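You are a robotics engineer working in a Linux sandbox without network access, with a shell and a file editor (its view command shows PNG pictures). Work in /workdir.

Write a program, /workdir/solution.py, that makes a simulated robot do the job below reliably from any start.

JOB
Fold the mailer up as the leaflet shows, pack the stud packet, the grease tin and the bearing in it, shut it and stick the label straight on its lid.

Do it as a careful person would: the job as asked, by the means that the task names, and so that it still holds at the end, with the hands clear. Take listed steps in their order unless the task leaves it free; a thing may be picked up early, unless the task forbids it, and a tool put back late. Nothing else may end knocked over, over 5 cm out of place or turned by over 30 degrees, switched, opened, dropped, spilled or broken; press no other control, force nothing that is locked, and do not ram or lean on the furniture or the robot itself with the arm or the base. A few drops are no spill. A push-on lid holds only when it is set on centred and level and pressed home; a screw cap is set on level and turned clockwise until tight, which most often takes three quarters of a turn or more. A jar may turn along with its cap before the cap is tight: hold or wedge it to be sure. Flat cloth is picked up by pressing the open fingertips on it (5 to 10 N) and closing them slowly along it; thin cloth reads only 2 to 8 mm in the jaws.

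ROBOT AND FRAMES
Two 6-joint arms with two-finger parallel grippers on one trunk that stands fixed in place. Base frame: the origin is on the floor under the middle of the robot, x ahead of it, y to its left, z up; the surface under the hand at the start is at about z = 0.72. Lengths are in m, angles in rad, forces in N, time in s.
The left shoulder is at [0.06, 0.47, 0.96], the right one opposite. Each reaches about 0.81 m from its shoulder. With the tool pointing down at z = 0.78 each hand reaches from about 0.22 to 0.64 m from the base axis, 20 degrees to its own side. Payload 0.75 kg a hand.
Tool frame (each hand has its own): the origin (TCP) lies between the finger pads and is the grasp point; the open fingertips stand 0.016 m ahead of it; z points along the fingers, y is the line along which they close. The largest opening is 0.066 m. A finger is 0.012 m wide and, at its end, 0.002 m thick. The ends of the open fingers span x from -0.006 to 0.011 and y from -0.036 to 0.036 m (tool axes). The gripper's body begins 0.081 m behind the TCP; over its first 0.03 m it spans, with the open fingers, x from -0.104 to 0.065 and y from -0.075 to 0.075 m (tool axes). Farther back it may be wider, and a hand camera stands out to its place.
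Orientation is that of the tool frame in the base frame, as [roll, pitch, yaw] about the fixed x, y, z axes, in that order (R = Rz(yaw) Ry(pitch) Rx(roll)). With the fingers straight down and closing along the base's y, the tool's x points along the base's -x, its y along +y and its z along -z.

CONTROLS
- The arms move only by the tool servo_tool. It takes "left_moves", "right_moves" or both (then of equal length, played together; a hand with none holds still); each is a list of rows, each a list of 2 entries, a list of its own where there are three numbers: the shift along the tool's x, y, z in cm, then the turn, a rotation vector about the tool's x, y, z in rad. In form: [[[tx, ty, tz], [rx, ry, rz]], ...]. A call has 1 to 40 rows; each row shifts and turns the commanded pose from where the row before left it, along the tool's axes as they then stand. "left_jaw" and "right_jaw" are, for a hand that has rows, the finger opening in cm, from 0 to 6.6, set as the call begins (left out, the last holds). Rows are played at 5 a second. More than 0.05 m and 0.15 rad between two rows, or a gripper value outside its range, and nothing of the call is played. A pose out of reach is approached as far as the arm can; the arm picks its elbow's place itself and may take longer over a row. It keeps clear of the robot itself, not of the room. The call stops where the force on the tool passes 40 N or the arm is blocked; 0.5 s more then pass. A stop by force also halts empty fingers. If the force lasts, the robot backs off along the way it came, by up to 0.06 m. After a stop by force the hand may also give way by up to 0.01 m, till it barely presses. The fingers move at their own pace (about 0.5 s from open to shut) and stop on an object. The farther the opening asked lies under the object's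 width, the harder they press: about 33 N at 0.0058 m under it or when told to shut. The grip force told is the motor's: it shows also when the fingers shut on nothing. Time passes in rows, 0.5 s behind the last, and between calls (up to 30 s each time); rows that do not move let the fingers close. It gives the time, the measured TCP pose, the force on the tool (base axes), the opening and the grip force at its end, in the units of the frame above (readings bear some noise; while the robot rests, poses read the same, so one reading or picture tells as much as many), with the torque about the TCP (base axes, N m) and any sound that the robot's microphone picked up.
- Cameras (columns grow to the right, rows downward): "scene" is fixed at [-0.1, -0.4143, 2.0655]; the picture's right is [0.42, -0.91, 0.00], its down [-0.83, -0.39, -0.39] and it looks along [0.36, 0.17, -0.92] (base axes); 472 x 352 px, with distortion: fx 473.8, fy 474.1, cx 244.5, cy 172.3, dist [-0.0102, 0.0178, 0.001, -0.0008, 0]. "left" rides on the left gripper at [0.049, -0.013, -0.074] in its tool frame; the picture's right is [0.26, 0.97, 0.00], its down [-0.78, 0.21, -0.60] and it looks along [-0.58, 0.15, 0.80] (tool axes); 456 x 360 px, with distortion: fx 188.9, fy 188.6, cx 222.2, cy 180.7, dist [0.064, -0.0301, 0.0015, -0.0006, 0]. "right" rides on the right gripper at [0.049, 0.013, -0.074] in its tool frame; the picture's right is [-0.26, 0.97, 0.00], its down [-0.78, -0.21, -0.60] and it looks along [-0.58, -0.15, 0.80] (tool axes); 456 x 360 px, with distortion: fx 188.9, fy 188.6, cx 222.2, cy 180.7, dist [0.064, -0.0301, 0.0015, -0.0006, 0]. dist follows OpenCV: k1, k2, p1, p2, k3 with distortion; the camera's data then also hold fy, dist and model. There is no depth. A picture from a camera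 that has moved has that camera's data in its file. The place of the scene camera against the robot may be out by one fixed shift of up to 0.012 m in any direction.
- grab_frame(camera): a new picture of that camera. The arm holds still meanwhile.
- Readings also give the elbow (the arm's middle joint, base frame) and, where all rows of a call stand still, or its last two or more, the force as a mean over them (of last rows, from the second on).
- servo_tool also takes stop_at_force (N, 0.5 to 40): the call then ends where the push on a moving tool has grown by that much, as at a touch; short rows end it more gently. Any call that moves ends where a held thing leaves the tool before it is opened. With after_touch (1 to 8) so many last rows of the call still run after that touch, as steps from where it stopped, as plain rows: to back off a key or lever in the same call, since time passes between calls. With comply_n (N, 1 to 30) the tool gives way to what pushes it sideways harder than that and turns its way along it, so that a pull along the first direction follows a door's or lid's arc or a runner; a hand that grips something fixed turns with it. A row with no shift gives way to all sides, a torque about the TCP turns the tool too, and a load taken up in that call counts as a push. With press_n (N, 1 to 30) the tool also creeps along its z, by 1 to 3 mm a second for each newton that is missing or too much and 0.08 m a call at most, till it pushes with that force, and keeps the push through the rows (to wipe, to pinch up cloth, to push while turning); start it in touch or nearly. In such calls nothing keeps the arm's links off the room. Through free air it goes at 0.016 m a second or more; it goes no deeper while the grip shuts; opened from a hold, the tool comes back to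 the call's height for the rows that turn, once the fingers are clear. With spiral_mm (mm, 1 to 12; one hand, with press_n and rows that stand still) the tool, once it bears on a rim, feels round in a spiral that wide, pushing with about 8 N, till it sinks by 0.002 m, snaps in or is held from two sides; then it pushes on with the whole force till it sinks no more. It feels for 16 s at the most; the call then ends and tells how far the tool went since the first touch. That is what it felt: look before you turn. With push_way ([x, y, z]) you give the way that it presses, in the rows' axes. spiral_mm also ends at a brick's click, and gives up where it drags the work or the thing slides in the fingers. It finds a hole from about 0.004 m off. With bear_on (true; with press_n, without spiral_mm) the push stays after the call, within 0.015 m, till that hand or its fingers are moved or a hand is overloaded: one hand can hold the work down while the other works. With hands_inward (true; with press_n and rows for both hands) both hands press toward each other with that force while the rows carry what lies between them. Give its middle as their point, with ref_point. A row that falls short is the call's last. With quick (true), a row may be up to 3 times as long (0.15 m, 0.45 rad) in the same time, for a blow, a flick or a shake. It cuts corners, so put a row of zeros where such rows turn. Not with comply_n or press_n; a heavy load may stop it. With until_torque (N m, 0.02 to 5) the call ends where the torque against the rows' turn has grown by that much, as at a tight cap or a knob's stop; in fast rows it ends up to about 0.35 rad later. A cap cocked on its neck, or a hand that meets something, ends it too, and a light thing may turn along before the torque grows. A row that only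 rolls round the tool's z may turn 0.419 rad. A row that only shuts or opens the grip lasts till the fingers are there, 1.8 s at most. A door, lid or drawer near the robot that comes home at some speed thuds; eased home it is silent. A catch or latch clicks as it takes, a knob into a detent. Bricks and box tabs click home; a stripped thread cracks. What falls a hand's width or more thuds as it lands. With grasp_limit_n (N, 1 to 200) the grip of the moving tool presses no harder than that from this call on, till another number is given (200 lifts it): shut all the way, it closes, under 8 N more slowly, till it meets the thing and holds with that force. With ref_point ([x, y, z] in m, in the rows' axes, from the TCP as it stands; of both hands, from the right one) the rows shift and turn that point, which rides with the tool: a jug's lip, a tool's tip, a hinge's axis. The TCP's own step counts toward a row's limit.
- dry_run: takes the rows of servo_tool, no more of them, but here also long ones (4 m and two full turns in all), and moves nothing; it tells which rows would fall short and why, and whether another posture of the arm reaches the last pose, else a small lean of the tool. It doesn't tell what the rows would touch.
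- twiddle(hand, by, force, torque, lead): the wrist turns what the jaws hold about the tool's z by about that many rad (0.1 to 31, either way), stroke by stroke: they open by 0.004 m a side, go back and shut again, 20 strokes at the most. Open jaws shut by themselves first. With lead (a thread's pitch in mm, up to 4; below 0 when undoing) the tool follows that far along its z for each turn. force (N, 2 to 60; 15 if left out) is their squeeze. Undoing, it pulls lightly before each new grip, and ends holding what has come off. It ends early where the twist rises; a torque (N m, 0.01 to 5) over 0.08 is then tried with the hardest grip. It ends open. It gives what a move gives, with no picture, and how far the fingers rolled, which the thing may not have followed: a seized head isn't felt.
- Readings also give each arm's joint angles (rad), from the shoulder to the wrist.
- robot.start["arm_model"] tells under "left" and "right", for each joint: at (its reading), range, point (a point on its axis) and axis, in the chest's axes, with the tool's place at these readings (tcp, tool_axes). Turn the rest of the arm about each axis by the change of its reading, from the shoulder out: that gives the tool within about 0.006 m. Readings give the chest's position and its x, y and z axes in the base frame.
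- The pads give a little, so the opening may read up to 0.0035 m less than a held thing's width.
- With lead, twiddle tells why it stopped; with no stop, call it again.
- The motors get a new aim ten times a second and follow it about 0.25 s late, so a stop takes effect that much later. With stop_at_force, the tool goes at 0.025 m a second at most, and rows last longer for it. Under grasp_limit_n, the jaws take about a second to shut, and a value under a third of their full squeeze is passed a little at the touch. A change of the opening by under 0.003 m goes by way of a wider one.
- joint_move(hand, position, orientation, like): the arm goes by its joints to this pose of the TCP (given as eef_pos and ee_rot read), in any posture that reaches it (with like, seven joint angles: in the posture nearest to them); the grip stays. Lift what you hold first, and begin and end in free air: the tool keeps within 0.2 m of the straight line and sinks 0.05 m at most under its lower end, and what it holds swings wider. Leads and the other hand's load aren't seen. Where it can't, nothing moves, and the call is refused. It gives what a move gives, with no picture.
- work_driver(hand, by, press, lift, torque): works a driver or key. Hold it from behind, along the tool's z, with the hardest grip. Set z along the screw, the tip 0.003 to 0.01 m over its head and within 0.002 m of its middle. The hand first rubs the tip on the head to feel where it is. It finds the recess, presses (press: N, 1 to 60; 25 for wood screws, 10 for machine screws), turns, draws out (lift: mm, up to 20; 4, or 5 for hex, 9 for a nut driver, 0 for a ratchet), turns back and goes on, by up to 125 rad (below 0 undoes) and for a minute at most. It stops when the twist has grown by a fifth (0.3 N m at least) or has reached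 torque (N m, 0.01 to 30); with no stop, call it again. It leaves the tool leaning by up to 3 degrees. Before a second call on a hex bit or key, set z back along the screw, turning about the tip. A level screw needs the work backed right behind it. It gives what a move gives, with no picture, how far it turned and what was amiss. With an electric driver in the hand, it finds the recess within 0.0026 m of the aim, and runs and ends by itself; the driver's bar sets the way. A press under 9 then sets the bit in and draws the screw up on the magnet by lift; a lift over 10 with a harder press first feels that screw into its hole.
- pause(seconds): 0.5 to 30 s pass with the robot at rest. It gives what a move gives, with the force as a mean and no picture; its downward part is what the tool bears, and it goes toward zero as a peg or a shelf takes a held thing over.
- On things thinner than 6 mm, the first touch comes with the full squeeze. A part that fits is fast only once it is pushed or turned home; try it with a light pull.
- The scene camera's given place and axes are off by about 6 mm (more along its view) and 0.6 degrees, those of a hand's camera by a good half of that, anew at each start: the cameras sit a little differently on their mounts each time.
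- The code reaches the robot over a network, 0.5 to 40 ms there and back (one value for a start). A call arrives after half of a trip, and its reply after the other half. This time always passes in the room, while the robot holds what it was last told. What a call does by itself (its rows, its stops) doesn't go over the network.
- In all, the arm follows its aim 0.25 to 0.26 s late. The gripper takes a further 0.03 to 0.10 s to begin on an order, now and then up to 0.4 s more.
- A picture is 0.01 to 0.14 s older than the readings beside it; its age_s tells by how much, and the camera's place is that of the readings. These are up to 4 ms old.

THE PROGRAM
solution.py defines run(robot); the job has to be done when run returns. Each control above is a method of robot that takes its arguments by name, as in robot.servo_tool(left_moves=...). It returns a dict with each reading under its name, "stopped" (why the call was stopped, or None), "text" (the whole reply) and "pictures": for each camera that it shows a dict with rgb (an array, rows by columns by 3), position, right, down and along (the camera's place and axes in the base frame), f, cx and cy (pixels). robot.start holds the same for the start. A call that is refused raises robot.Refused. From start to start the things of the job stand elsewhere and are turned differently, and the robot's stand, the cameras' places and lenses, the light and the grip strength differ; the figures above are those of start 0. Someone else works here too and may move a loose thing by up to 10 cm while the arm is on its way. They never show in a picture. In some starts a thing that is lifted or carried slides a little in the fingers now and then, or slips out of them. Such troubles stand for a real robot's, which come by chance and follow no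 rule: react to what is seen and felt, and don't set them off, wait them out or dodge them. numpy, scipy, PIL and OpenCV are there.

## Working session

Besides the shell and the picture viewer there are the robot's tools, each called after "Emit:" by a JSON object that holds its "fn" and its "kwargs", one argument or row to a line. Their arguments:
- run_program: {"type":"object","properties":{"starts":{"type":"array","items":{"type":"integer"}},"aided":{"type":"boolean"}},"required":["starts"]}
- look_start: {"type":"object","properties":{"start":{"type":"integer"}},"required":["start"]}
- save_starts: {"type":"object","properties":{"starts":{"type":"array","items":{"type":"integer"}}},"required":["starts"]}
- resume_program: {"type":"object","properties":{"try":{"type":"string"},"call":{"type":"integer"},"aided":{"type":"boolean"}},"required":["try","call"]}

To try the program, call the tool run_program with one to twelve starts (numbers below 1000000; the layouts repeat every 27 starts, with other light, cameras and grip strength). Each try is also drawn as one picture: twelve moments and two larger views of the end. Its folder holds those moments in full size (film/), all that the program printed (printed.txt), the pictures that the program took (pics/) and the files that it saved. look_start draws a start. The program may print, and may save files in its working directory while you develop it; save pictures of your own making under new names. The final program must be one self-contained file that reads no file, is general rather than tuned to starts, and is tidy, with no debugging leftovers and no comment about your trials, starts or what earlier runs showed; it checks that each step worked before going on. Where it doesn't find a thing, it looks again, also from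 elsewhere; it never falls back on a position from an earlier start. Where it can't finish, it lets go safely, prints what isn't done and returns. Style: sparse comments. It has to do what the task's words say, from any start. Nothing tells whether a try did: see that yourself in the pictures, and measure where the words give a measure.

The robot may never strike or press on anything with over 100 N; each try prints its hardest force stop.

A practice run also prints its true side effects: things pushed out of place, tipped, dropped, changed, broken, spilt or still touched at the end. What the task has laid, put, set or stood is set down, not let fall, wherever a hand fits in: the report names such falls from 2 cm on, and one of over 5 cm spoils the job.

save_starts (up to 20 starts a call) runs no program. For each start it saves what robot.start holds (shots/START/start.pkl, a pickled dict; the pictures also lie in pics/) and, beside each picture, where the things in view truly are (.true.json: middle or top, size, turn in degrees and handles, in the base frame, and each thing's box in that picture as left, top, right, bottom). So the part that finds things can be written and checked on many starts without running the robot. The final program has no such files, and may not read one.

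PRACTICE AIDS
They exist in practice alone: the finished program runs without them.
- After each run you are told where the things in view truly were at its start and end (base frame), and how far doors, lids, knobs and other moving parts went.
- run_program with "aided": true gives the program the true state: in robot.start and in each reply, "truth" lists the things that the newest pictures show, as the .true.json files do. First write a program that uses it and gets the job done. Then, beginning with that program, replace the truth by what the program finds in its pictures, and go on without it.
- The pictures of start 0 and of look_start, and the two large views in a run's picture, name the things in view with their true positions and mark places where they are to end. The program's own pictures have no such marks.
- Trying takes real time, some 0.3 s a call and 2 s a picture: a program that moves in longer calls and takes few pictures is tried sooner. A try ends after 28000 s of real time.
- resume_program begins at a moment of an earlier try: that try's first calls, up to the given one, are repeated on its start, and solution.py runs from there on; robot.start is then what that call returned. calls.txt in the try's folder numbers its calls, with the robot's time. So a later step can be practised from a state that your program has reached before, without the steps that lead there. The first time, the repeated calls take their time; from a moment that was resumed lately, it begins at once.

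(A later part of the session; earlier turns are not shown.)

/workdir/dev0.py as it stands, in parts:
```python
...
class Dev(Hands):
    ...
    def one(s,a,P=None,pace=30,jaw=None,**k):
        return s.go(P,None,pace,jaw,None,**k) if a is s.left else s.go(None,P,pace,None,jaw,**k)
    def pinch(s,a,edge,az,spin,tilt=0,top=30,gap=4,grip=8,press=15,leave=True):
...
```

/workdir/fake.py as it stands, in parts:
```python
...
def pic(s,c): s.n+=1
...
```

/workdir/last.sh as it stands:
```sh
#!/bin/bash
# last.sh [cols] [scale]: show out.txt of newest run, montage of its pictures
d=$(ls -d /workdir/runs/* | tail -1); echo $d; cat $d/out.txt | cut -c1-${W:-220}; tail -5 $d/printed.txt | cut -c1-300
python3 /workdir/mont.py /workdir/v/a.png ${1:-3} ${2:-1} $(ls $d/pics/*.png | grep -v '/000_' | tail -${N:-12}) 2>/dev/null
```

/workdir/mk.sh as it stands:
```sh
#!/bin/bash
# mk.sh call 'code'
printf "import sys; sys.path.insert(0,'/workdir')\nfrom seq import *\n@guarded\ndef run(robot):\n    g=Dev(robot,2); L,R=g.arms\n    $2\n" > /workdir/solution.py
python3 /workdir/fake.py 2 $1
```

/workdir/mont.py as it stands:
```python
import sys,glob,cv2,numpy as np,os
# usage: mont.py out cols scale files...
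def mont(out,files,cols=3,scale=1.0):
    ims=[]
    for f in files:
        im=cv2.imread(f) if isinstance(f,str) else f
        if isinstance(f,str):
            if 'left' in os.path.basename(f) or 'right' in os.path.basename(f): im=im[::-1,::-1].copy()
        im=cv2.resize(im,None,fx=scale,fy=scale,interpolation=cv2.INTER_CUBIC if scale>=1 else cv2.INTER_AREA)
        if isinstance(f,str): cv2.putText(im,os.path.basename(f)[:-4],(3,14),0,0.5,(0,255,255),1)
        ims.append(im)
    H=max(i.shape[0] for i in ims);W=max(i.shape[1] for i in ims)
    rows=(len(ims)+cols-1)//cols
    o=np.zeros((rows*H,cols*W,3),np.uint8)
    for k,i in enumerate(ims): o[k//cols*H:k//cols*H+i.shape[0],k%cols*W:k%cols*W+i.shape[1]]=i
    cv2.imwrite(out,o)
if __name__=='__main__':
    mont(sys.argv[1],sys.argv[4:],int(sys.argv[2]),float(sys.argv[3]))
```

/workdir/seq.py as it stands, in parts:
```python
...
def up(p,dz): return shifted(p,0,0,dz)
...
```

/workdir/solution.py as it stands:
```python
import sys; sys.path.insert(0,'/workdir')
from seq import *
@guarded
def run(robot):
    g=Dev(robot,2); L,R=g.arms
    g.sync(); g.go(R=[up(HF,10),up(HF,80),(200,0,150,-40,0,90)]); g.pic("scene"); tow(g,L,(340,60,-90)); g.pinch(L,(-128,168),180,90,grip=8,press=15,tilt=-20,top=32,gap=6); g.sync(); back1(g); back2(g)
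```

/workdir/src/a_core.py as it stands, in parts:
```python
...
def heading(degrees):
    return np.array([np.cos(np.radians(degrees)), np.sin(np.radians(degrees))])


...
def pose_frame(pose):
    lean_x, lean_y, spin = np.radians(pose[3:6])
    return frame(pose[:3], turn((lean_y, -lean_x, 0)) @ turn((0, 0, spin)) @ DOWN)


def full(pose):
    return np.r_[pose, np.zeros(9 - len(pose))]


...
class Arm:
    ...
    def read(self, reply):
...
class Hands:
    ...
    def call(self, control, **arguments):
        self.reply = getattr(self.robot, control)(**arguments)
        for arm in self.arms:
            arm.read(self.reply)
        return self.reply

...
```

Emit:
{"fn": "resume_program", "kwargs": {
  "try": "030_start2",
  "call": 38,
  "aided": true
}}

```text
start 2: the program ran to its end; ended at 174 s after 35 calls; force stops 0; side effects: kit box right inner is still touched; picture: runs/032_start2/film.png
truly, at the start (base frame, m): mailer middle [0.304, -0.015, 0.721], turned -96.0 degrees; stud packet middle [0.252, 0.296, 0.728], turned -146.0 degrees; mailer inside top [0.308, -0.015, 0.723], turned -96.0 degrees; grease tin middle [0.475, 0.259, 0.728], turned -122.0 degrees; bearing middle [0.42, 0.137, 0.728], turned 145.0 degrees; label middle [0.411, -0.496, 0.795], turned -84.0 degrees; mailer right back ear middle [0.373, -0.131, 0.721], turned to 0.0 degrees (shut 90.0, open 0.0); mailer right lid wing middle [0.455, -0.131, 0.721], turned to 0.0 degrees (shut 90.0, open 0.0); mailer right wall top middle [0.288, -0.167, 0.721], turned to -0.0 degrees (shut 90.0, open 0.0); mailer right inner wall middle [0.284, -0.2, 0.721], turned to -0.0 degrees (shut 90.0, open 0.0); mailer right outer wall middle [0.291, -0.133,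 0.721], turned to -0.0 degrees (shut 90.0, open 0.0); mailer back wall middle [0.386, -0.024, 0.721], turned to -0.0 degrees (shut 90.0, open 0.0); mailer left inner wall middle [0.324, 0.17, 0.721], turned to -0.0 degrees (shut 90.0, open 0.0); mailer lid middle [0.466, -0.032, 0.721], turned to -0.0 degrees (shut 90.0, open 0.0); mailer left wall top middle [0.321, 0.137, 0.721], turned to -0.0 degrees (shut 90.0, open 0.0); mailer right front ear middle [0.213, -0.113, 0.721], turned to -0.0 degrees (shut 90.0, open 0.0)
truly, at the end (base frame, m): mailer middle [0.338, 0.057, 0.722], turned -90.0 degrees; stud packet middle [0.252, 0.296, 0.728], turned -146.0 degrees; mailer inside top [0.342, 0.057, 0.723], turned -90.0 degrees; grease tin middle [0.525, 0.334, 0.728], turned -32.0 degrees; bearing middle [0.57, 0.287, 0.728], turned -125.0 degrees; label middle [0.411, -0.496, 0.795], turned -84.0 degrees; mailer right inner wall middle [0.338, -0.129, 0.721], turned to 0.6 degrees (shut 90.0, open 0.0); mailer right wall top middle [0.338, -0.096, 0.721], turned to -0.0 degrees (shut 90.0, open 0.0); mailer right outer wall middle [0.338, -0.062, 0.722], turned to -0.8 degrees (shut 90.0, open 0.0); mailer left lid wing middle [0.42, 0.157, 0.828], turned to 2.0 degrees (shut 90.0, open 0.0); mailer right front ear middle [0.282, -0.05, 0.751], turned to -0.7 degrees (shut 90.0, open 0.0); mailer right back ear middle [0.398, -0.05, 0.75], turned to -1.2 degrees (shut 90.0, open 0.0); mailer left back ear middle [0.398, 0.165, 0.749], turned to -1.2 degrees (shut 90.0, open 0.0); mailer left inner wall middle [0.337, 0.243, 0.722], turned to -0.0 degrees (shut 90.0, open 0.0); mailer left wall top middle [0.337, 0.21, 0.722], turned to -0.1 degrees (shut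 90.0, open 0.0); mailer left outer wall middle [0.337, 0.176, 0.722], turned to 0.4 degrees (shut 90.0, open 0.0)
truly, parts that move: mailer right back ear turns from 90 (shut) to 0 (open) degrees: 0 at the start, -5.5 to 0.4 on the way, -1.2 at the end; mailer right lid wing turns from 90 (shut) to 0 (open) degrees: 0 at the start, 0 to 0.2 on the way, 0.2 at the end; mailer right wall top turns from 90 (shut) to 0 (open) degrees: -0 at the start, -0.5 to 0.6 on the way, -0 at the end; mailer right inner wall turns from 90 (shut) to 0 (open) degrees: -0 at the start, -0 to 0.8 on the way, 0.6 at the end; mailer right outer wall turns from 90 (shut) to 0 (open) degrees: -0 at the start, -1.9 to 0.3 on the way, -0.8 at the end; mailer back wall turns from 90 (shut) to 0 (open) degrees: -0 at the start, -0.1 to 80.7 on the way, 36.7 at the end; mailer left inner wall turns from 90 (shut) to 0 (open) degrees: -0 at the start, -0 to -0 on the way, -0 at the end; mailer lid turns from 90 (shut) to 0 (open) degrees: -0 at the start, -0.1 to 3.3 on the way, 1 at the end
```

```bash
cd /workdir && ./last.sh 2 1.3
```

```text
/workdir/runs/032_start2
resumed at 38 (0.2 0.1 -0.1 0.0 0.0 0.0 0.0)
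#39 R(200 0 150) e(0 2 1) F(-2 4 -3) M(2 0 0) fw=83  
  pic 40 scene M(2 0 0)
#45 L(-30 -57 115) e(0 2 0) F(0 1 -2) o31   
  touch (4.0 1.6) -1.8
    -1.8 (-0.1 -0.1)
#50 L(-101 168 4) e(1.5 0.3 -0.6 -0.2 0.0) F(-4 -4 19) o58   
#51 L(-96 168 19) e(0 0 0) F(1 2 15) o54 llw=38  
#53 L(-101 168 65) e(-1 0 -1) F(4 5 -2) M(2 0 0) llw=14  
#55 R(65 8 4) e(1 1 -2) F(6 -2 19)   
#58 L(-102 176 23) e(1 2 1) F(0 -2 -2) o2 llw=39  
  pic 59 scene 
#60 L(-110 40 125) e(-1 6 4) F(1 2 8) o2 M(-2 -3 1) bw=81 llw=3  
#61 L(-107 138 92) e(-3 1 -2) F(-2 -3 0) o2 M(-2 -2 1) bw=36 llw=23 l=3  
#62 R(150 8 60) e(0 -1 -2) F(-3 2 -4) M(0 -3 1)  
#64 R(185 0 4) e(-1 -1 -2) F(5 -2 26) M(0 -3 0)  
  pic 65 scene 
#66 L(-110 -6 112) e(1 0 7) F(-2 0 6) o2 M(0 0 1)t1 llw=-8 row=-2  
#67 L(-108 -44 82) e(1 -3 5) F(-2 -1 4) o3 lbe=-2 llw=-15 rbe=-2 row=-0  
#68 lbe=-6 rbe=-6  
#69 L(-110 79 123) e(1 3 3) F(0 -2 1) o2 M(0 2 0) lbe=-1 llw=8 rbe=-1  
#70 L(-110 79 123) e(1 4 2) F(0 1 -3) o40 M(0 2 0) llw=2 l=1  
#71 L(-160 79 123) e(0 -1 -2) F(0 2 -4) o40 M(0 2 0)  
  pic 72 scene M(0 2 0)
#73 M(0 2 0)  
```

View /workdir/v/a.png

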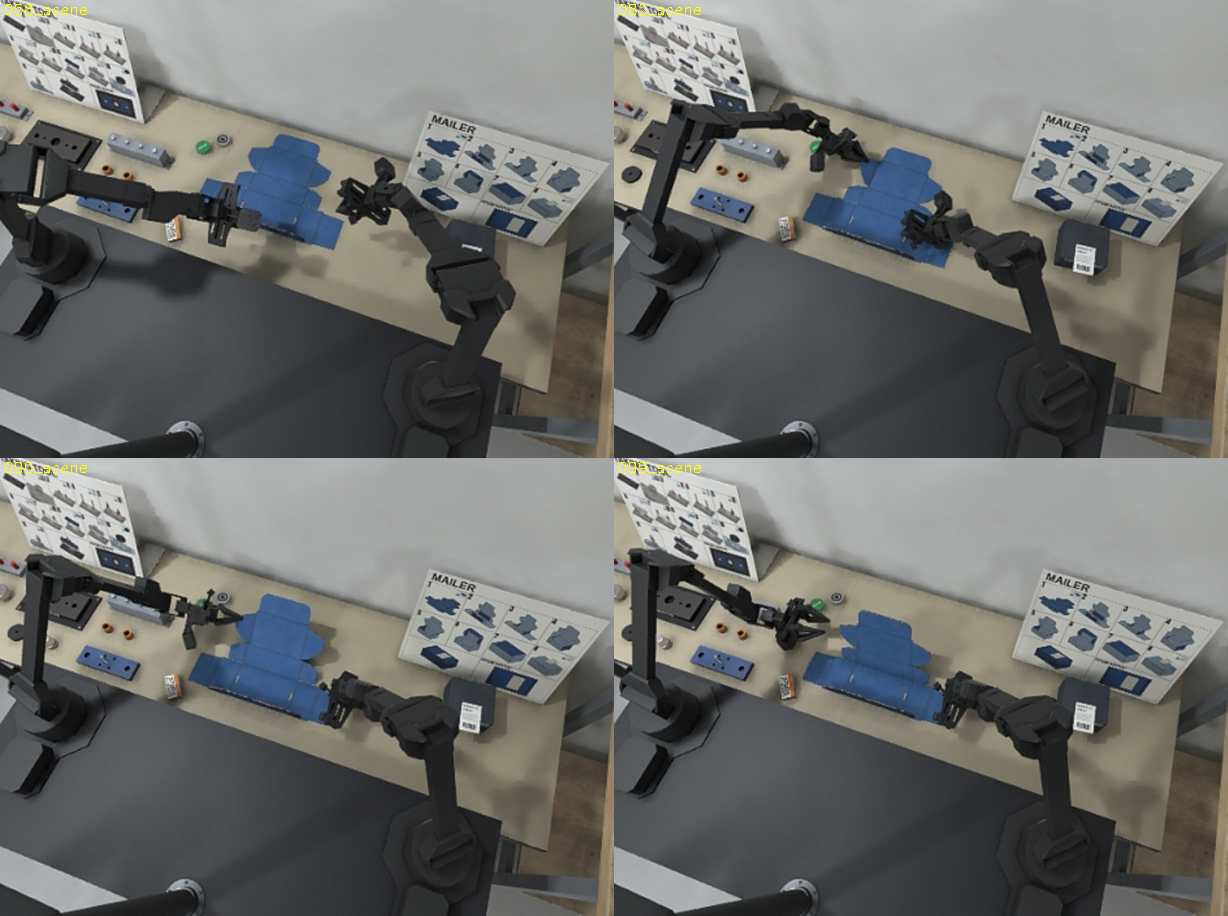

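```bash
cd /workdir && cat >> seq.py <<'E'
HB=(-45,0,4,40,0,0)
def sides(g,s): return (g.right,g.left,lambda p:p) if s>0 else (g.left,g.right,mir)
def ear(g,s,e,wall,top=160):
    a,b,M=sides(g,s); t=np.radians(wall); w=np.array([0,e*np.cos(t),np.sin(t)]); inw=np.array([0,-e*np.sin(t),np.cos(t)])
    def P(x,r=36,off=6,F=0):
        c,sn=np.cos(np.radians(x)),np.sin(np.radians(x)); d=U*c+inw*sn; n=inw*c-U*sn
        p=np.array([85,e*51.5,1.5])+w*22+d*r-n*off; yaw=-e*np.interp(x,(60,160),(0,18))
        return np.r_[p,-58*heading(yaw),90+yaw,n*F]
    g.quiet=True; g.one(a,M([up(P(0,70,18),10),P(0,36,16)]),20,jaw=0); g.quiet=False
    g.one(a,M([P(0)]+[P(x,F=3) for x in np.linspace(15,90,6)]),8)
    g.one(a,M([P(x,F=3) for x in np.linspace(105,top,5)]),8); g.call('pause',seconds=2)
    g.one(a,M([P(top-20,F=2),P(top-45,F=1),P(90,off=10),P(70,off=20),up(P(70,off=60),10)]),15)
def side(g,s):
    a,b,M=sides(g,s); v=-22
    g.pinch(a,(215*s,v),90-90*s,M(full((0,0,0,0,0,270)))[5],gap=3.5,grip=9,press=15,top=35,tilt=0)
def side2(g,s):
    a,b,M=sides(g,s); v=-22
    def far(u,z,lean,Fu=0,Fz=0,v=v,w=66,tilt=8):
        p=np.array([u,v,z,-lean,tilt,270,Fu,0,Fz],float); y=pose_frame(p)[:3,1]; p[:3]+=y*np.sign(y[0])*w/2; return p
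    def A(x,r,dz,F):
        c,sn=heading(x); return far(88.2+r*c,1.5+r*sn+dz,np.interp(x,(6,40),(0,20)),-F*sn,F*c)
    def B(x,r=40,F=5):
        c,sn=heading(x); h=np.interp(x,(100,270),(88,81.5)); return far(h+r*c+2.5*sn,np.interp(x,(100,270),(68,62.5))+r*sn-2.5*c,np.interp(x,(100,180),(20,0)),-F*sn,F*c,np.interp(x,(100,200),(v,-5)))
    g.one(a,M([far(224,40,0),far(224,10,0)]),jaw=66); g.one(a,M(far(222,3,0)),4)
    g.one(a,M([A(7,129,-13,0),A(20,128,-13,2),A(35,128,-13,2),A(50,127,-13,2)]),8)
    g.one(a,M([A(65,126,-13,2),A(80,124,-13,2),B(100,42,3)]),8)
    for xs in ((115,130,145),(160,180),(195,210,225),(240,255)): g.one(a,M([B(x) for x in xs]),8)
    g.one(a,M((85,-5,24,0,8,270)),8,jaw=0,grasp_limit_n=200); print(g.reply['text'][:400])
    g.one(a,jaw=30); g.one(a,M((85,-5,100,0,8,270)),15)
E
Q=1 ./mk.sh 73 'g.sync(); g.go([(-200,20,130,40,0,0),(-100,0,90,40,0,0)],[up(FAR,5),up(FAR,60),(200,-40,70,-50,0,90)]); hold(g,L,HB,20); g.pic("scene"); ear(g,1,-1,83); ear(g,1,1,75); g.go(R=[(180,-20,90,-20,0,90),(180,-20,90,-20,0,270)]); g.pic("scene"); g.sync(); side(g,1); side2(g,1); g.pic("right"); g.pic("scene")' | awk 'NR%3==1 || !/^[0-9]/'
```

```text
74 left (336 157 90 0 -40 -90 0 0 0) (32 20 125 71 35 -114)
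75 right (296 -143 70 0 50 0 0 0 0) (34 24 135 105 40 -64)
79 right (266 -64 21 0 58 0 0 0 0) (47 40 128 131 49 -81)
83 right (295 -97 35 -2 58 2 0 0 0) (38 38 128 118 50 -76)
86 right (376 4 27 18 55 -18 3 1 -1) (49 45 107 143 33 -72)
91 right (314 -128 10 0 0 180 0 0 0) (53 35 103 1 41 -128)
  touch (2.9 0.2) -2.1
    -2.1 (0.1 0.4)
95 right (314 -128 2 0 2 180 0 0 -15) (53 36 105 3 37 -131)
98 right (314 -128 63 0 0 180 0 0 0) (53 28 103 1 49 -128)
101 right (315 -144 75 8 20 180 0 2 1) (48 17 124 22 19 -152)
104 right (328 -21 68 8 0 180 0 0 -5) (62 41 78 -8 57 -115)
107 right (331 -28 24 8 0 180 0 0 0) (62 45 80 -8 51 -115)

109 right (331 -28 100 8 0 180 0 0 0) (62 37 78 -7 60 -117)
dry ok
```

Emit:
{"fn": "resume_program", "kwargs": {
  "try": "032_start2",
  "call": 73,
  "aided": true
}}

```text
start 2: the program ran to its end; ended at 258 s after 38 calls; force stops 0; side effects: kit box is still touched; picture: runs/033_start2/film.png
truly, at the start (base frame, m): mailer middle [0.304, -0.015, 0.721], turned -96.0 degrees; stud packet middle [0.252, 0.296, 0.728], turned -146.0 degrees; mailer inside top [0.308, -0.015, 0.723], turned -96.0 degrees; grease tin middle [0.475, 0.259, 0.728], turned -122.0 degrees; bearing middle [0.42, 0.137, 0.728], turned 145.0 degrees; label middle [0.411, -0.496, 0.795], turned -84.0 degrees; mailer right back ear middle [0.373, -0.131, 0.721], turned to 0.0 degrees (shut 90.0, open 0.0); mailer right lid wing middle [0.455, -0.131, 0.721], turned to 0.0 degrees (shut 90.0, open 0.0); mailer right wall top middle [0.288, -0.167, 0.721], turned to -0.0 degrees (shut 90.0, open 0.0); mailer right inner wall middle [0.284, -0.2, 0.721], turned to -0.0 degrees (shut 90.0, open 0.0); mailer right outer wall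 middle [0.291, -0.133, 0.721], turned to -0.0 degrees (shut 90.0, open 0.0); mailer back wall middle [0.386, -0.024, 0.721], turned to -0.0 degrees (shut 90.0, open 0.0); mailer left inner wall middle [0.324, 0.17, 0.721], turned to -0.0 degrees (shut 90.0, open 0.0); mailer lid middle [0.466, -0.032, 0.721], turned to -0.0 degrees (shut 90.0, open 0.0); mailer left wall top middle [0.321, 0.137, 0.721], turned to -0.0 degrees (shut 90.0, open 0.0); mailer right front ear middle [0.213, -0.113, 0.721], turned to -0.0 degrees (shut 90.0, open 0.0)
truly, at the end (base frame, m): mailer middle [0.336, 0.053, 0.721], turned -91.0 degrees; stud packet middle [0.252, 0.296, 0.728], turned -146.0 degrees; mailer inside top [0.34, 0.053, 0.723], turned -91.0 degrees; grease tin middle [0.525, 0.334, 0.728], turned -32.0 degrees; bearing middle [0.57, 0.287, 0.728], turned -125.0 degrees; label middle [0.411, -0.496, 0.795], turned -84.0 degrees; mailer left outer wall middle [0.339, 0.172, 0.722], turned to 0.3 degrees (shut 90.0, open 0.0); mailer left back ear middle [0.404, 0.159, 0.747], turned to -1.1 degrees (shut 90.0, open 0.0); mailer back wall middle [0.401, 0.051, 0.749], turned to 63.0 degrees (shut 90.0, open 0.0); mailer left front ear middle [0.278, 0.162, 0.749], turned to -0.6 degrees (shut 90.0, open 0.0); mailer right front ear middle [0.294, -0.036, 0.756], turned to 77.7 degrees (shut 90.0, open 0.0); mailer front wall middle [0.275, 0.055, 0.75], turned to 72.4 degrees (shut 90.0, open 0.0); mailer right back ear middle [0.378, -0.032, 0.758], turned to 92.1 degrees (shut 90.0, open 0.0); mailer left wall top middle [0.34, 0.206, 0.722], turned to -0.1 degrees (shut 90.0, open 0.0); mailer right lid wing middle [0.434, -0.049, 0.821], turned to 3.4 degrees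 (shut 90.0, open 0.0); mailer right outer wall middle [0.333, -0.066, 0.722], turned to 0.3 degrees (shut 90.0, open 0.0)
truly, parts that move: mailer right back ear turns from 90 (shut) to 0 (open) degrees: 0 at the start, -5.5 to 165 on the way, 92.1 at the end; mailer right lid wing turns from 90 (shut) to 0 (open) degrees: 0 at the start, 0 to 3.5 on the way, 3.4 at the end; mailer right wall top turns from 90 (shut) to 0 (open) degrees: -0 at the start, -0.5 to 1 on the way, 1 at the end; mailer right inner wall turns from 90 (shut) to 0 (open) degrees: -0 at the start, -0 to 36 on the way, 14 at the end; mailer right outer wall turns from 90 (shut) to 0 (open) degrees: -0 at the start, -1.9 to 0.3 on the way, 0.3 at the end; mailer back wall turns from 90 (shut) to 0 (open) degrees: -0 at the start, -0.1 to 80.7 on the way, 63 at the end; mailer left inner wall turns from 90 (shut) to 0 (open) degrees: -0 at the start, -0 to -0 on the way, -0 at the end; mailer lid turns from 90 (shut) to 0 (open) degrees: -0 at the start, -0.1 to 3.3 on the way, 0.4 at the end
```

```bash
cd /workdir && ./last.sh 2 1.2
```

```text
/workdir/runs/033_start2
resumed at 73 (0.3 0.0 -0.3 -0.2 -0.1 -0.1 0.0)
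#74 L(-100 0 90) e(0 1 -1) F(-3 -3 2) o40 R(200 -40 70) e(-12 34 -5) F(-4 3 -2) M(3 -5 0) llw=2  
#75 L(-100 0 90) e(1 1 -1) F(-2 -3 2) o40 R(200 -40 70) e(2 1 -2) F(-1 0 2) M(3 -5 0)  
#77 L(-45 0 4) e(1 2 2) F(-6 -5 26) M(3 -3 -1) bw=70 fw=82 llw=-2  
  pic 78 scene M(3 -3 -1)
#80 R(91 -18 28) e(0 -1 0) F(3 -3 2) M(3 -3 -1) rfe=87  
#81 R(53 -36 26) e(6 6 -2) F(7 -1 3) M(3 -3 -1) bw=72 fw=78 rfe=140  
#82 M(3 -3 -1)  
#83 R(154 -41 35) e(1 0 -3) F(-3 1 -4) M(3 -3 -1) fw=76 rfe=78  
#85 R(91 22 32) e(1 1 -3) F(0 2 -4) M(3 -3 -1) rbe=86 rlw=4  
#86 R(53 40 27) e(3 5 0) F(4 -3 4) M(3 -3 -1) bw=63 rbe=164  
#87 M(3 -3 -1)  
#88 R(154 44 36) e(2 1 -2) F(-2 3 -4) M(3 -3 -1) rbe=92  
#89 R(180 -20 90) e(1 1 0) F(-3 3 -3) M(3 -3 -1)  
  pic 90 scene M(3 -3 -1)
  touch (1.2 -1.4) -2.0
    -2.0 (-0.4 0.2)
#95 R(185 -22 2) e(1.0 1.4 -2.0 0.2 -0.1) F(1 -1 13) o56   
#96 R(180 -22 20) e(1 2 -1) F(5 -2 16) o56 rfe=92 riw=36  
#98 R(186 -22 63) e(-1 1 -1) F(-4 2 -1) fw=78 rfe=78 riw=12  
#99 R(257 -22 10) e(2 3 1) F(0 1 1)   
#100 R(255 -22 3) e(2 2 -1) F(3 -2 2)   
#101 R(201 -21 75) e(-1 1 2) F(1 1 -3) riw=14  
#102 R(114 -21 99) e(0 0 1) F(4 -2 1)   
#103 R(88 -14 87) e(2 -3 -2) F(4 -1 1)   
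#104 R(78 -8 68) e(5 0 -5) F(6 -4 1)   
#105 R(86 -5 37) e(7 3 -5) F(0 0 2)   
#106 R(102 -5 25) e(10 4 -6) F(-5 3 -3)   
#107 R(85 -5 24) e(3 5 3) F(6 -1 2) fw=72 rfe=81  
time: 254.4
left_eef_pos: [0.3391, 0.1073, 0.739]
left_ee_rot: [-3.074, 0.696, 1.646]
left_ft_force: [-1.8, 2.5, 26.3]
left_ft_torque: [-0.04, 0.06, -0.04]
left_opening: 0.0
left_grip_force: 23.6
left_joint angles: [0.691, 0.665, 0.0, 2.007, 1.581, 0.534, -2.281]
left_elbow: [0.2401, 0.3224, 1.1589]
right_eef_pos: [0.3273, -0.0333, 0.7638]
right_ee_rot: [-3.126, -0.134, -0.005]
right_ft_force: [-1
#108 R(85 -5 24) e(2 5 3) F(-1 -1 -1) o30 rfe=78  
#109 R(85 -5 100) e(2 1 -2) F(0 0 -2) o30   
  pic 110 right 
  pic 111 scene 
```

View /workdir/v/a.png

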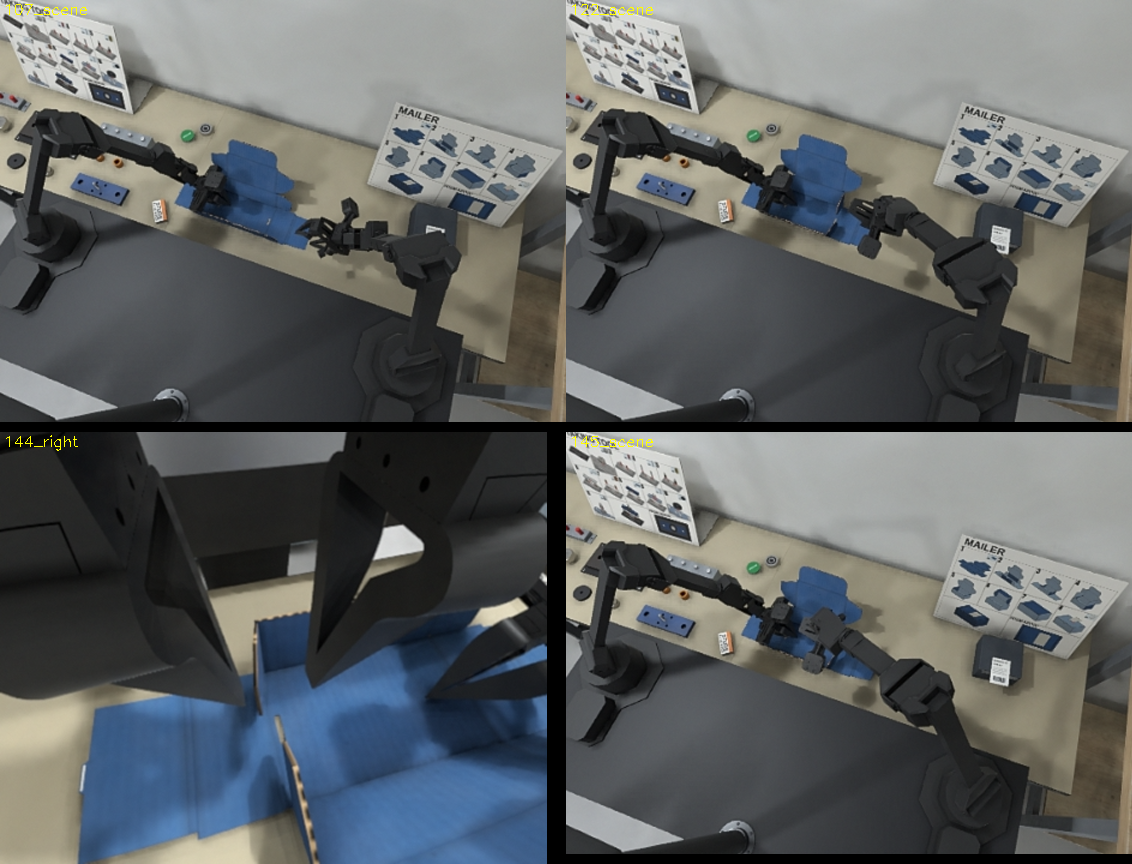

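```bash
cd /workdir && python3 - <<'E'
s=open('seq.py').read()
s=s.replace("def A(x,r,dz,F):","def A(x,r,dz,F,N=5):").replace("np.interp(x,(6,40),(0,20)),-F*sn,F*c)","np.interp(x,(6,30),(0,25)),-F*sn-N*c,F*c-N*sn)")
s=s.replace("""    g.one(a,M([A(7,129,-13,0),A(20,128,-13,2),A(35,128,-13,2),A(50,127,-13,2)]),8)
    g.one(a,M([A(65,126,-13,2),A(80,124,-13,2),B(100,42,3)]),8)""","""    g.one(a,M([A(6,128,-11,0),A(12,128,-11,2),A(20,126,-11,2)]),8); g.one(a,M([A(35,124,-11,2),A(50,124,-11,2,3)]),8)
    g.one(a,M([A(65,124,-11,2,1),A(80,122,-11,2,0),B(100,42,3)]),8); g.pic(a.name)""").replace("(100,180),(20,0))","(100,180),(25,0))").replace("print(g.reply['text'][:400])","g.pic(b.name)")
open('seq.py','w').write(s)
E
./mk.sh 98 'g.sync(); g.pic("right"); g.pic("scene"); side2(g,1); g.pic("right"); g.pic("scene")'
```

```text
EXC Failed("the right hand can't reach [ 310. -170.   42.    8.   22.  179.    0.    5.   -1.]") [('run', 66), ('run', 6), ('side2', 91), ('one', 42), ('go', 40), ('move', 234), ('plan', 226)]
dry ok
```

Emit:
{"fn": "resume_program", "kwargs": {
  "try": "033_start2",
  "call": 98,
  "aided": true
}}

```text
start 2: the program ran to its end; ended at 242 s after 5 calls; force stops 0; side effects: kit box is still touched; kit box right inner is still touched; picture: runs/034_start2/film.png
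truly, at the start (base frame, m): mailer middle [0.304, -0.015, 0.721], turned -96.0 degrees; stud packet middle [0.252, 0.296, 0.728], turned -146.0 degrees; mailer inside top [0.308, -0.015, 0.723], turned -96.0 degrees; grease tin middle [0.475, 0.259, 0.728], turned -122.0 degrees; bearing middle [0.42, 0.137, 0.728], turned 145.0 degrees; label middle [0.411, -0.496, 0.795], turned -84.0 degrees; mailer right back ear middle [0.373, -0.131, 0.721], turned to 0.0 degrees (shut 90.0, open 0.0); mailer right lid wing middle [0.455, -0.131, 0.721], turned to 0.0 degrees (shut 90.0, open 0.0); mailer right wall top middle [0.288, -0.167, 0.721], turned to -0.0 degrees (shut 90.0, open 0.0); mailer right inner wall middle [0.284, -0.2, 0.721], turned to -0.0 degrees (shut 90.0, open 0.0); mailer right outer wall middle [0.291, -0.133, 0.721], turned to -0.0 degrees (shut 90.0, open 0.0); mailer back wall middle [0.386, -0.024, 0.721], turned to -0.0 degrees (shut 90.0, open 0.0); mailer left inner wall middle [0.324, 0.17, 0.721], turned to -0.0 degrees (shut 90.0, open 0.0); mailer lid middle [0.466, -0.032, 0.721], turned to -0.0 degrees (shut 90.0, open 0.0); mailer left wall top middle [0.321, 0.137, 0.721], turned to -0.0 degrees (shut 90.0, open 0.0); mailer right front ear middle [0.213, -0.113, 0.721], turned to -0.0 degrees (shut 90.0, open 0.0)
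truly, at the end (base frame, m): mailer middle [0.336, 0.053, 0.721], turned -91.0 degrees; stud packet middle [0.252, 0.296, 0.728], turned -146.0 degrees; mailer inside top [0.34, 0.053, 0.723], turned -91.0 degrees; grease tin middle [0.525, 0.334, 0.728], turned -32.0 degrees; bearing middle [0.57, 0.287, 0.728], turned -125.0 degrees; label middle [0.411, -0.496, 0.795], turned -84.0 degrees; mailer left outer wall middle [0.339, 0.172, 0.722], turned to 0.3 degrees (shut 90.0, open 0.0); mailer right inner wall middle [0.331, -0.126, 0.749], turned to 23.7 degrees (shut 90.0, open 0.0); mailer left back ear middle [0.403, 0.159, 0.747], turned to -1.1 degrees (shut 90.0, open 0.0); mailer left front ear middle [0.28, 0.162, 0.75], turned to -0.6 degrees (shut 90.0, open 0.0); mailer back wall middle [0.401, 0.052, 0.749], turned to 63.0 degrees (shut 90.0, open 0.0); mailer front wall middle [0.278, 0.055, 0.751], turned to 77.7 degrees (shut 90.0, open 0.0); mailer right wall top middle [0.332, -0.099, 0.73], turned to 6.9 degrees (shut 90.0, open 0.0); mailer left wall top middle [0.339, 0.206, 0.722], turned to -0.1 degrees (shut 90.0, open 0.0); mailer right outer wall middle [0.332, -0.065, 0.725], turned to 6.9 degrees (shut 90.0, open 0.0); mailer left inner wall middle [0.34, 0.239, 0.722], turned to -0.0 degrees (shut 90.0, open 0.0)
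truly, parts that move: mailer right back ear turns from 90 (shut) to 0 (open) degrees: 0 at the start, -1.2 to 165 on the way, 92.2 at the end; mailer right lid wing turns from 90 (shut) to 0 (open) degrees: 0 at the start, 0 to 3.5 on the way, 3.5 at the end; mailer right wall top turns from 90 (shut) to 0 (open) degrees: -0 at the start, -0.5 to 6.9 on the way, 6.9 at the end; mailer right inner wall turns from 90 (shut) to 0 (open) degrees: -0 at the start, -0 to 36 on the way, 23.7 at the end; mailer right outer wall turns from 90 (shut) to 0 (open) degrees: -0 at the start, -0.8 to 6.9 on the way, 6.9 at the end; mailer back wall turns from 90 (shut) to 0 (open) degrees: -0 at the start, -0 to 72 on the way, 63 at the end; mailer left inner wall turns from 90 (shut) to 0 (open) degrees: -0 at the start, -0 to -0 on the way, -0 at the end; mailer lid turns from 90 (shut) to 0 (open) degrees: -0 at the start, -0 to -0 on the way, -0 at the end
```

```bash
cd /workdir && N=4 ./last.sh 2 1
```

```text
/workdir/runs/034_start2
resumed at 98 (0.0 -0.1 -0.2 0.2 0.1 -0.1 0.0)
  pic 99 right bw=63 fw=78 rfe=78 riw=12
  pic 100 scene 
#101 R(257 -22 10) e(2 2 1) F(-1 0 0) llw=-3  
#102 R(255 -22 3) e(3 1 -1) F(3 -1 2)   
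#103 R(239 -21 25) e(-3 2 3) F(-2 2 -3) riw=24 row=7 rwt=7  
EXC Failed("the right hand can't reach [ 311. -171.   42.    8.   22.  179.    0.    5.   -1.]") [('run', 66), ('run', 6), ('side2', 91), ('one', 42), ('go', 40), ('move', 234), ('plan', 226)]
```

```bash
cd /workdir && sed -i 's/np.interp(x,(6,30),(0,25))/np.interp(x,(6,30),(0,8))/; s/(100,180),(25,0))/(100,180),(8,0))/' seq.py && ./mk.sh 98 'g.sync(); g.pic("right"); g.pic("scene"); side2(g,1); g.pic("right"); g.pic("scene")'
```

```text
dry ok
```

Emit:
{"fn": "resume_program", "kwargs": {
  "try": "033_start2",
  "call": 98,
  "aided": true
}}

```text
start 2: the program ran to its end; ended at 258 s after 18 calls; force stops 0; side effects: kit box is still touched; picture: runs/035_start2/film.png
truly, at the start (base frame, m): mailer middle [0.304, -0.015, 0.721], turned -96.0 degrees; stud packet middle [0.252, 0.296, 0.728], turned -146.0 degrees; mailer inside top [0.308, -0.015, 0.723], turned -96.0 degrees; grease tin middle [0.475, 0.259, 0.728], turned -122.0 degrees; bearing middle [0.42, 0.137, 0.728], turned 145.0 degrees; label middle [0.411, -0.496, 0.795], turned -84.0 degrees; mailer right back ear middle [0.373, -0.131, 0.721], turned to 0.0 degrees (shut 90.0, open 0.0); mailer right lid wing middle [0.455, -0.131, 0.721], turned to 0.0 degrees (shut 90.0, open 0.0); mailer right wall top middle [0.288, -0.167, 0.721], turned to -0.0 degrees (shut 90.0, open 0.0); mailer right inner wall middle [0.284, -0.2, 0.721], turned to -0.0 degrees (shut 90.0, open 0.0); mailer right outer wall middle [0.291, -0.133, 0.721], turned to -0.0 degrees (shut 90.0, open 0.0); mailer back wall middle [0.386, -0.024, 0.721], turned to -0.0 degrees (shut 90.0, open 0.0); mailer left inner wall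 middle [0.324, 0.17, 0.721], turned to -0.0 degrees (shut 90.0, open 0.0); mailer lid middle [0.466, -0.032, 0.721], turned to -0.0 degrees (shut 90.0, open 0.0); mailer left wall top middle [0.321, 0.137, 0.721], turned to -0.0 degrees (shut 90.0, open 0.0); mailer right front ear middle [0.213, -0.113, 0.721], turned to -0.0 degrees (shut 90.0, open 0.0)
truly, at the end (base frame, m): mailer middle [0.334, 0.042, 0.721], turned -90.0 degrees; stud packet middle [0.252, 0.296, 0.728], turned -146.0 degrees; mailer inside top [0.338, 0.042, 0.723], turned -90.0 degrees; grease tin middle [0.525, 0.334, 0.728], turned -32.0 degrees; bearing middle [0.57, 0.287, 0.728], turned -125.0 degrees; label middle [0.411, -0.496, 0.795], turned -84.0 degrees; mailer right inner wall middle [0.335, -0.065, 0.794], turned to 69.0 degrees (shut 90.0, open 0.0); mailer left outer wall middle [0.334, 0.161, 0.722], turned to 0.5 degrees (shut 90.0, open 0.0); mailer left back ear middle [0.399, 0.15, 0.747], turned to -1.1 degrees (shut 90.0, open 0.0); mailer left front ear middle [0.276, 0.149, 0.75], turned to -0.6 degrees (shut 90.0, open 0.0); mailer right wall top middle [0.335, -0.086, 0.772], turned to 20.9 degrees (shut 90.0, open 0.0); mailer back wall middle [0.4, 0.042, 0.749], turned to 63.1 degrees (shut 90.0, open 0.0); mailer right front ear middle [0.298, -0.048, 0.755], turned to 77.8 degrees (shut 90.0, open 0.0); mailer front wall middle [0.276, 0.042, 0.751], turned to 76.8 degrees (shut 90.0, open 0.0); mailer left wall top middle [0.334, 0.195, 0.722], turned to -0.1 degrees (shut 90.0, open 0.0); mailer right back ear middle [0.379, -0.043, 0.758], turned to 89.3 degrees (shut 90.0, open 0.0)
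truly, parts that move: mailer right back ear turns from 90 (shut) to 0 (open) degrees: 0 at the start, 0 to 92.2 on the way, 89.3 at the end; mailer right lid wing turns from 90 (shut) to 0 (open) degrees: 0 at the start, 0 to 0 on the way, 0 at the end; mailer right wall top turns from 90 (shut) to 0 (open) degrees: -0 at the start, -0.1 to 46.9 on the way, 20.9 at the end; mailer right inner wall turns from 90 (shut) to 0 (open) degrees: -0 at the start, -0 to 128.2 on the way, 69 at the end; mailer right outer wall turns from 90 (shut) to 0 (open) degrees: -0 at the start, -0 to 91.3 on the way, 90.3 at the end; mailer back wall turns from 90 (shut) to 0 (open) degrees: -0 at the start, -0 to 63.1 on the way, 63.1 at the end; mailer left inner wall turns from 90 (shut) to 0 (open) degrees: -0 at the start, -0 to -0 on the way, -0 at the end; mailer lid turns from 90 (shut) to 0 (open) degrees: -0 at the start, -0 to 0.5 on the way, 0.4 at the end
```

```bash
cd /workdir && N=4 ./last.sh 2 1
```

```text
/workdir/runs/035_start2
resumed at 98 (0.0 -0.1 -0.2 0.2 0.1 -0.1 0.0)
  pic 99 right bw=63 fw=78 rbe=92 rfe=78 riw=12
  pic 100 scene 
#101 R(257 -22 10) e(2 2 1) F(-1 0 0) llw=-3  
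#102 R(255 -22 3) e(2 2 0) F(3 -2 2)   
#103 R(239 -22 31) e(-3 1 2) F(0 2 -3) riw=28 row=4 rwt=9  
#104 R(201 -22 81) e(0 1 0) F(2 1 -3) riw=30 row=29 rwt=12  
#105 R(116 -22 105) e(0 2 2) F(5 -2 1) rfe=85 row=76  
  pic 106 right 
#107 R(88 -14 90) e(-1 -3 0) F(5 -3 3) rfe=94 riw=37 row=91 rwt=16  
#108 R(78 -8 68) e(1 -4 -2) F(6 -4 2) rfe=92 riw=70 rwt=24  
#109 R(86 -5 37) e(4 1 -3) F(-2 0 3) rbe=89 rfe=89 riw=120 row=89 rwt=21  
#110 R(102 -5 25) e(-5 1 2) F(-15 3 -3) riw=128 rwt=26  
#111 R(85 -5 24) e(9 1 5) F(19 -8 14) o12 M(12 -2 1) riw=125 rwt=47  
  pic 112 left M(11 -2 1)
#113 R(85 -5 24) e(1 2 3) F(6 -2 3) o31 M(11 -2 1) riw=115 rwt=34  
#114 R(85 -5 100) e(1 1 0) F(0 0 -2) o30 M(11 -2 1) rfe=78 riw=69 rwt=21  
  pic 115 right M(11 -2 1)
  pic 116 scene M(11 -2 1)
```

View /workdir/v/a.png

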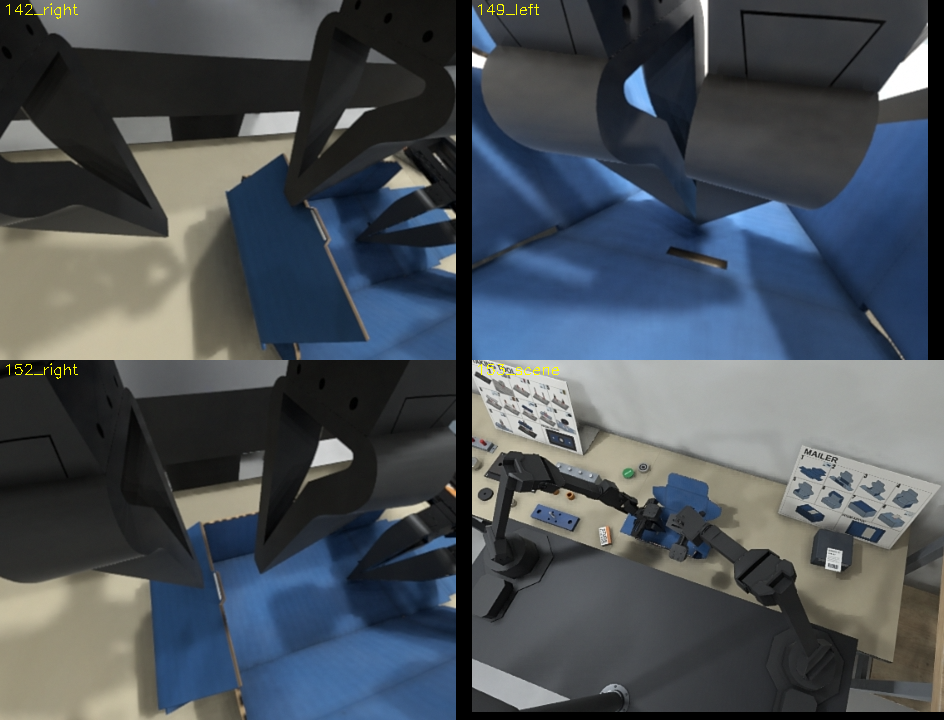

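```bash
cd /workdir && python3 - <<'E'
s=open('seq.py').read()
a=s.index('    def B(x,r=40'); b=s.index('    g.one(a,M([far(224,40,0)')
s=s[:a]+'''    def B(x):
        c,sn=heading(x); r=np.interp(x,(180,250),(27,36)); F=200/r; return far(81.5+r*c+1.5*sn,62.5+r*sn-1.5*c,0,-F*sn,F*c,-8)
'''+s[b:]
a=s.index('    g.one(a,M([A(65,124')
s=s[:a]+'''    g.one(a,M([A(65,122,-11,2,1),far(108,94,8,-3,0),far(90,90,8,-5,0)]),8)
    for p in (far(76,85,8,-6,-3,-18),far(62,73,4,-5,-6,-13),B(180),[B(200),B(220)],B(240)): g.one(a,M(p),6)
    g.one(a,M((85,-8,26,0,8,270)),8,jaw=0,grasp_limit_n=7); g.one(a,jaw=0,grasp_limit_n=200)
    g.one(a,jaw=30); g.one(a,M((85,-8,100,0,8,270)),15)
'''
open('seq.py','w').write(s)
E
./mk.sh 98 'g.sync(); g.pic("right"); g.pic("scene"); side2(g,1); g.pic("right"); g.pic("scene")'
```

```text
dry ok
```

Emit:
{"fn": "resume_program", "kwargs": {
  "try": "033_start2",
  "call": 98,
  "aided": true
}}

```text
start 2: the program ran to its end; ended at 262 s after 15 calls; force stops 0; side effects: kit box is still touched; kit box right side is still touched; kit box right inner is still touched; picture: runs/036_start2/film.png
truly, at the start (base frame, m): mailer middle [0.304, -0.015, 0.721], turned -96.0 degrees; stud packet middle [0.252, 0.296, 0.728], turned -146.0 degrees; mailer inside top [0.308, -0.015, 0.723], turned -96.0 degrees; grease tin middle [0.475, 0.259, 0.728], turned -122.0 degrees; bearing middle [0.42, 0.137, 0.728], turned 145.0 degrees; label middle [0.411, -0.496, 0.795], turned -84.0 degrees; mailer right back ear middle [0.373, -0.131, 0.721], turned to 0.0 degrees (shut 90.0, open 0.0); mailer right lid wing middle [0.455, -0.131, 0.721], turned to 0.0 degrees (shut 90.0, open 0.0); mailer right wall top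 middle [0.288, -0.167, 0.721], turned to -0.0 degrees (shut 90.0, open 0.0); mailer right inner wall middle [0.284, -0.2, 0.721], turned to -0.0 degrees (shut 90.0, open 0.0); mailer right outer wall middle [0.291, -0.133, 0.721], turned to -0.0 degrees (shut 90.0, open 0.0); mailer back wall middle [0.386, -0.024, 0.721], turned to -0.0 degrees (shut 90.0, open 0.0); mailer left inner wall middle [0.324, 0.17, 0.721], turned to -0.0 degrees (shut 90.0, open 0.0); mailer lid middle [0.466, -0.032, 0.721], turned to -0.0 degrees (shut 90.0, open 0.0); mailer left wall top middle [0.321, 0.137, 0.721], turned to -0.0 degrees (shut 90.0, open 0.0); mailer right front ear middle [0.213, -0.113, 0.721], turned to -0.0 degrees (shut 90.0, open 0.0)
truly, at the end (base frame, m): mailer middle [0.336, 0.053, 0.721], turned -91.0 degrees; stud packet middle [0.252, 0.296, 0.728], turned -146.0 degrees; mailer inside top [0.34, 0.053, 0.723], turned -91.0 degrees; grease tin middle [0.525, 0.334, 0.728], turned -32.0 degrees; bearing middle [0.57, 0.287, 0.728], turned -125.0 degrees; label middle [0.411, -0.496, 0.795], turned -84.0 degrees; mailer right inner wall middle [0.335, -0.006, 0.778], turned to 117.0 degrees (shut 90.0, open 0.0); mailer right wall top middle [0.334, -0.034, 0.786], turned to -5.8 degrees (shut 90.0, open 0.0); mailer left outer wall middle [0.339, 0.172, 0.722], turned to 0.3 degrees (shut 90.0, open 0.0); mailer left front ear middle [0.288, 0.162, 0.751], turned to -0.6 degrees (shut 90.0, open 0.0); mailer front wall middle [0.286, 0.054, 0.752], turned to 91.9 degrees (shut 90.0, open 0.0); mailer left back ear middle [0.404, 0.159, 0.747], turned to -1.1 degrees (shut 90.0, open 0.0); mailer back wall middle [0.402, 0.052, 0.749], turned to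 63.0 degrees (shut 90.0, open 0.0); mailer left wall top middle [0.34, 0.206, 0.722], turned to -0.1 degrees (shut 90.0, open 0.0); mailer right lid wing middle [0.434, -0.048, 0.821], turned to 3.4 degrees (shut 90.0, open 0.0); mailer left inner wall middle [0.34, 0.239, 0.722], turned to -0.0 degrees (shut 90.0, open 0.0)
truly, parts that move: mailer right back ear turns from 90 (shut) to 0 (open) degrees: 0 at the start, 0 to 93.2 on the way, 93.2 at the end; mailer right lid wing turns from 90 (shut) to 0 (open) degrees: 0 at the start, 0 to 3.4 on the way, 3.4 at the end; mailer right wall top turns from 90 (shut) to 0 (open) degrees: -0 at the start, -7.4 to 15 on the way, -5.8 at the end; mailer right inner wall turns from 90 (shut) to 0 (open) degrees: -0 at the start, -0 to 117.5 on the way, 117 at the end; mailer right outer wall turns from 90 (shut) to 0 (open) degrees: -0 at the start, -0 to 91.8 on the way, 91.8 at the end; mailer back wall turns from 90 (shut) to 0 (open) degrees: -0 at the start, -0 to 63 on the way, 63 at the end; mailer left inner wall turns from 90 (shut) to 0 (open) degrees: -0 at the start, -0 to -0 on the way, -0 at the end; mailer lid turns from 90 (shut) to 0 (open) degrees: -0 at the start, -0 to 0.5 on the way, 0.4 at the end
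```

```bash
cd /workdir && N=2 ./last.sh 2 1
```

```text
/workdir/runs/036_start2
resumed at 98 (0.0 -0.1 -0.2 0.2 0.1 -0.1 0.0)
  pic 99 right bw=63 fw=78 rbe=92 rfe=78 riw=12
  pic 100 scene 
#101 R(257 -22 10) e(2 2 1) F(-1 0 0) llw=-3  
#102 R(255 -22 3) e(3 2 0) F(3 -1 2)   
#103 R(239 -22 31) e(-3 2 1) F(-1 2 -3) riw=27 row=4 rwt=8  
#104 R(201 -22 81) e(0 1 0) F(2 0 -3) riw=31 row=28 rwt=12  
#105 R(123 -22 85) e(-4 2 3) F(7 -2 2) riw=66 row=56 rwt=15  
#106 R(109 -18 80) e(-4 -1 2) F(5 -2 2) rfe=81 riw=74 row=63  
#107 R(95 -13 71) e(-3 -6 -3) F(5 -3 2) rfe=82 riw=91 row=68  
#108 R(88 -8 64) e(-1 -7 -3) F(4 -4 6) rfe=95 riw=100 row=71 rwt=13  
#109 R(89 -8 43) e(-13 -7 11) F(-6 -4 14) fw=82 rfe=124 row=81  
#110 R(96 -8 33) e(-22 -6 18) F(-12 -3 17) fw=84 rfe=132 row=84 rwt=10  
#111 R(85 -8 26) e(-23 -6 21) F(-1 -5 16) o54 fw=92 rfe=156 riw=103 row=90 rwt=8  
#112 R(85 -8 26) e(-23 -6 21) F(0 -4 13) o52 riw=118 row=91 rwt=-7  
#113 R(85 -8 26) e(-22 -6 21) F(4 0 1) o49 rfe=149 rwt=-6  {'right hand out of reach, approached as far as the arm can': "row 1 (row 1: the arm can't take that pose from this posture; short by 0.0 m and 0.07 rad)"}
EXC Failed('a hand fell short of its aim') [('run', 66), ('run', 6), ('side2', 95), ('one', 42), ('go', 40), ('move', 250)]
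```

```bash
cd /workdir && python3 - <<'E'
s=open('seq.py').read()
a=s.index('    g.one(a,M([A(65,122')
s=s[:a]+'''    g.one(a,M([A(65,124,-11,2,1),A(80,123,-11,2,0),far(84,112,8,-3,0),far(66,108,8,-3,-1)]),8)
    for p in (far(84,80,8,-3,-1,-15),far(77,76,8,-11,-8,-10),far(72,68,4,-5,-14,-8),far(70,58,0,3,-12,-8),far(70,45,0,8,-5,-8),far(72,28,0,7,-2,-8)): g.one(a,M(p),5)
    g.one(a,M((85,-8,26,0,8,270)),8,jaw=0,grasp_limit_n=7); g.one(a,jaw=0,grasp_limit_n=200)
    g.one(a,jaw=30); g.one(a,M((85,-8,100,0,8,270)),15)
'''
open('seq.py','w').write(s)
E
./mk.sh 98 'g.sync(); g.pic("right"); g.pic("scene"); side2(g,1); g.pic("right"); g.pic("scene")'
```

```text
dry ok
```

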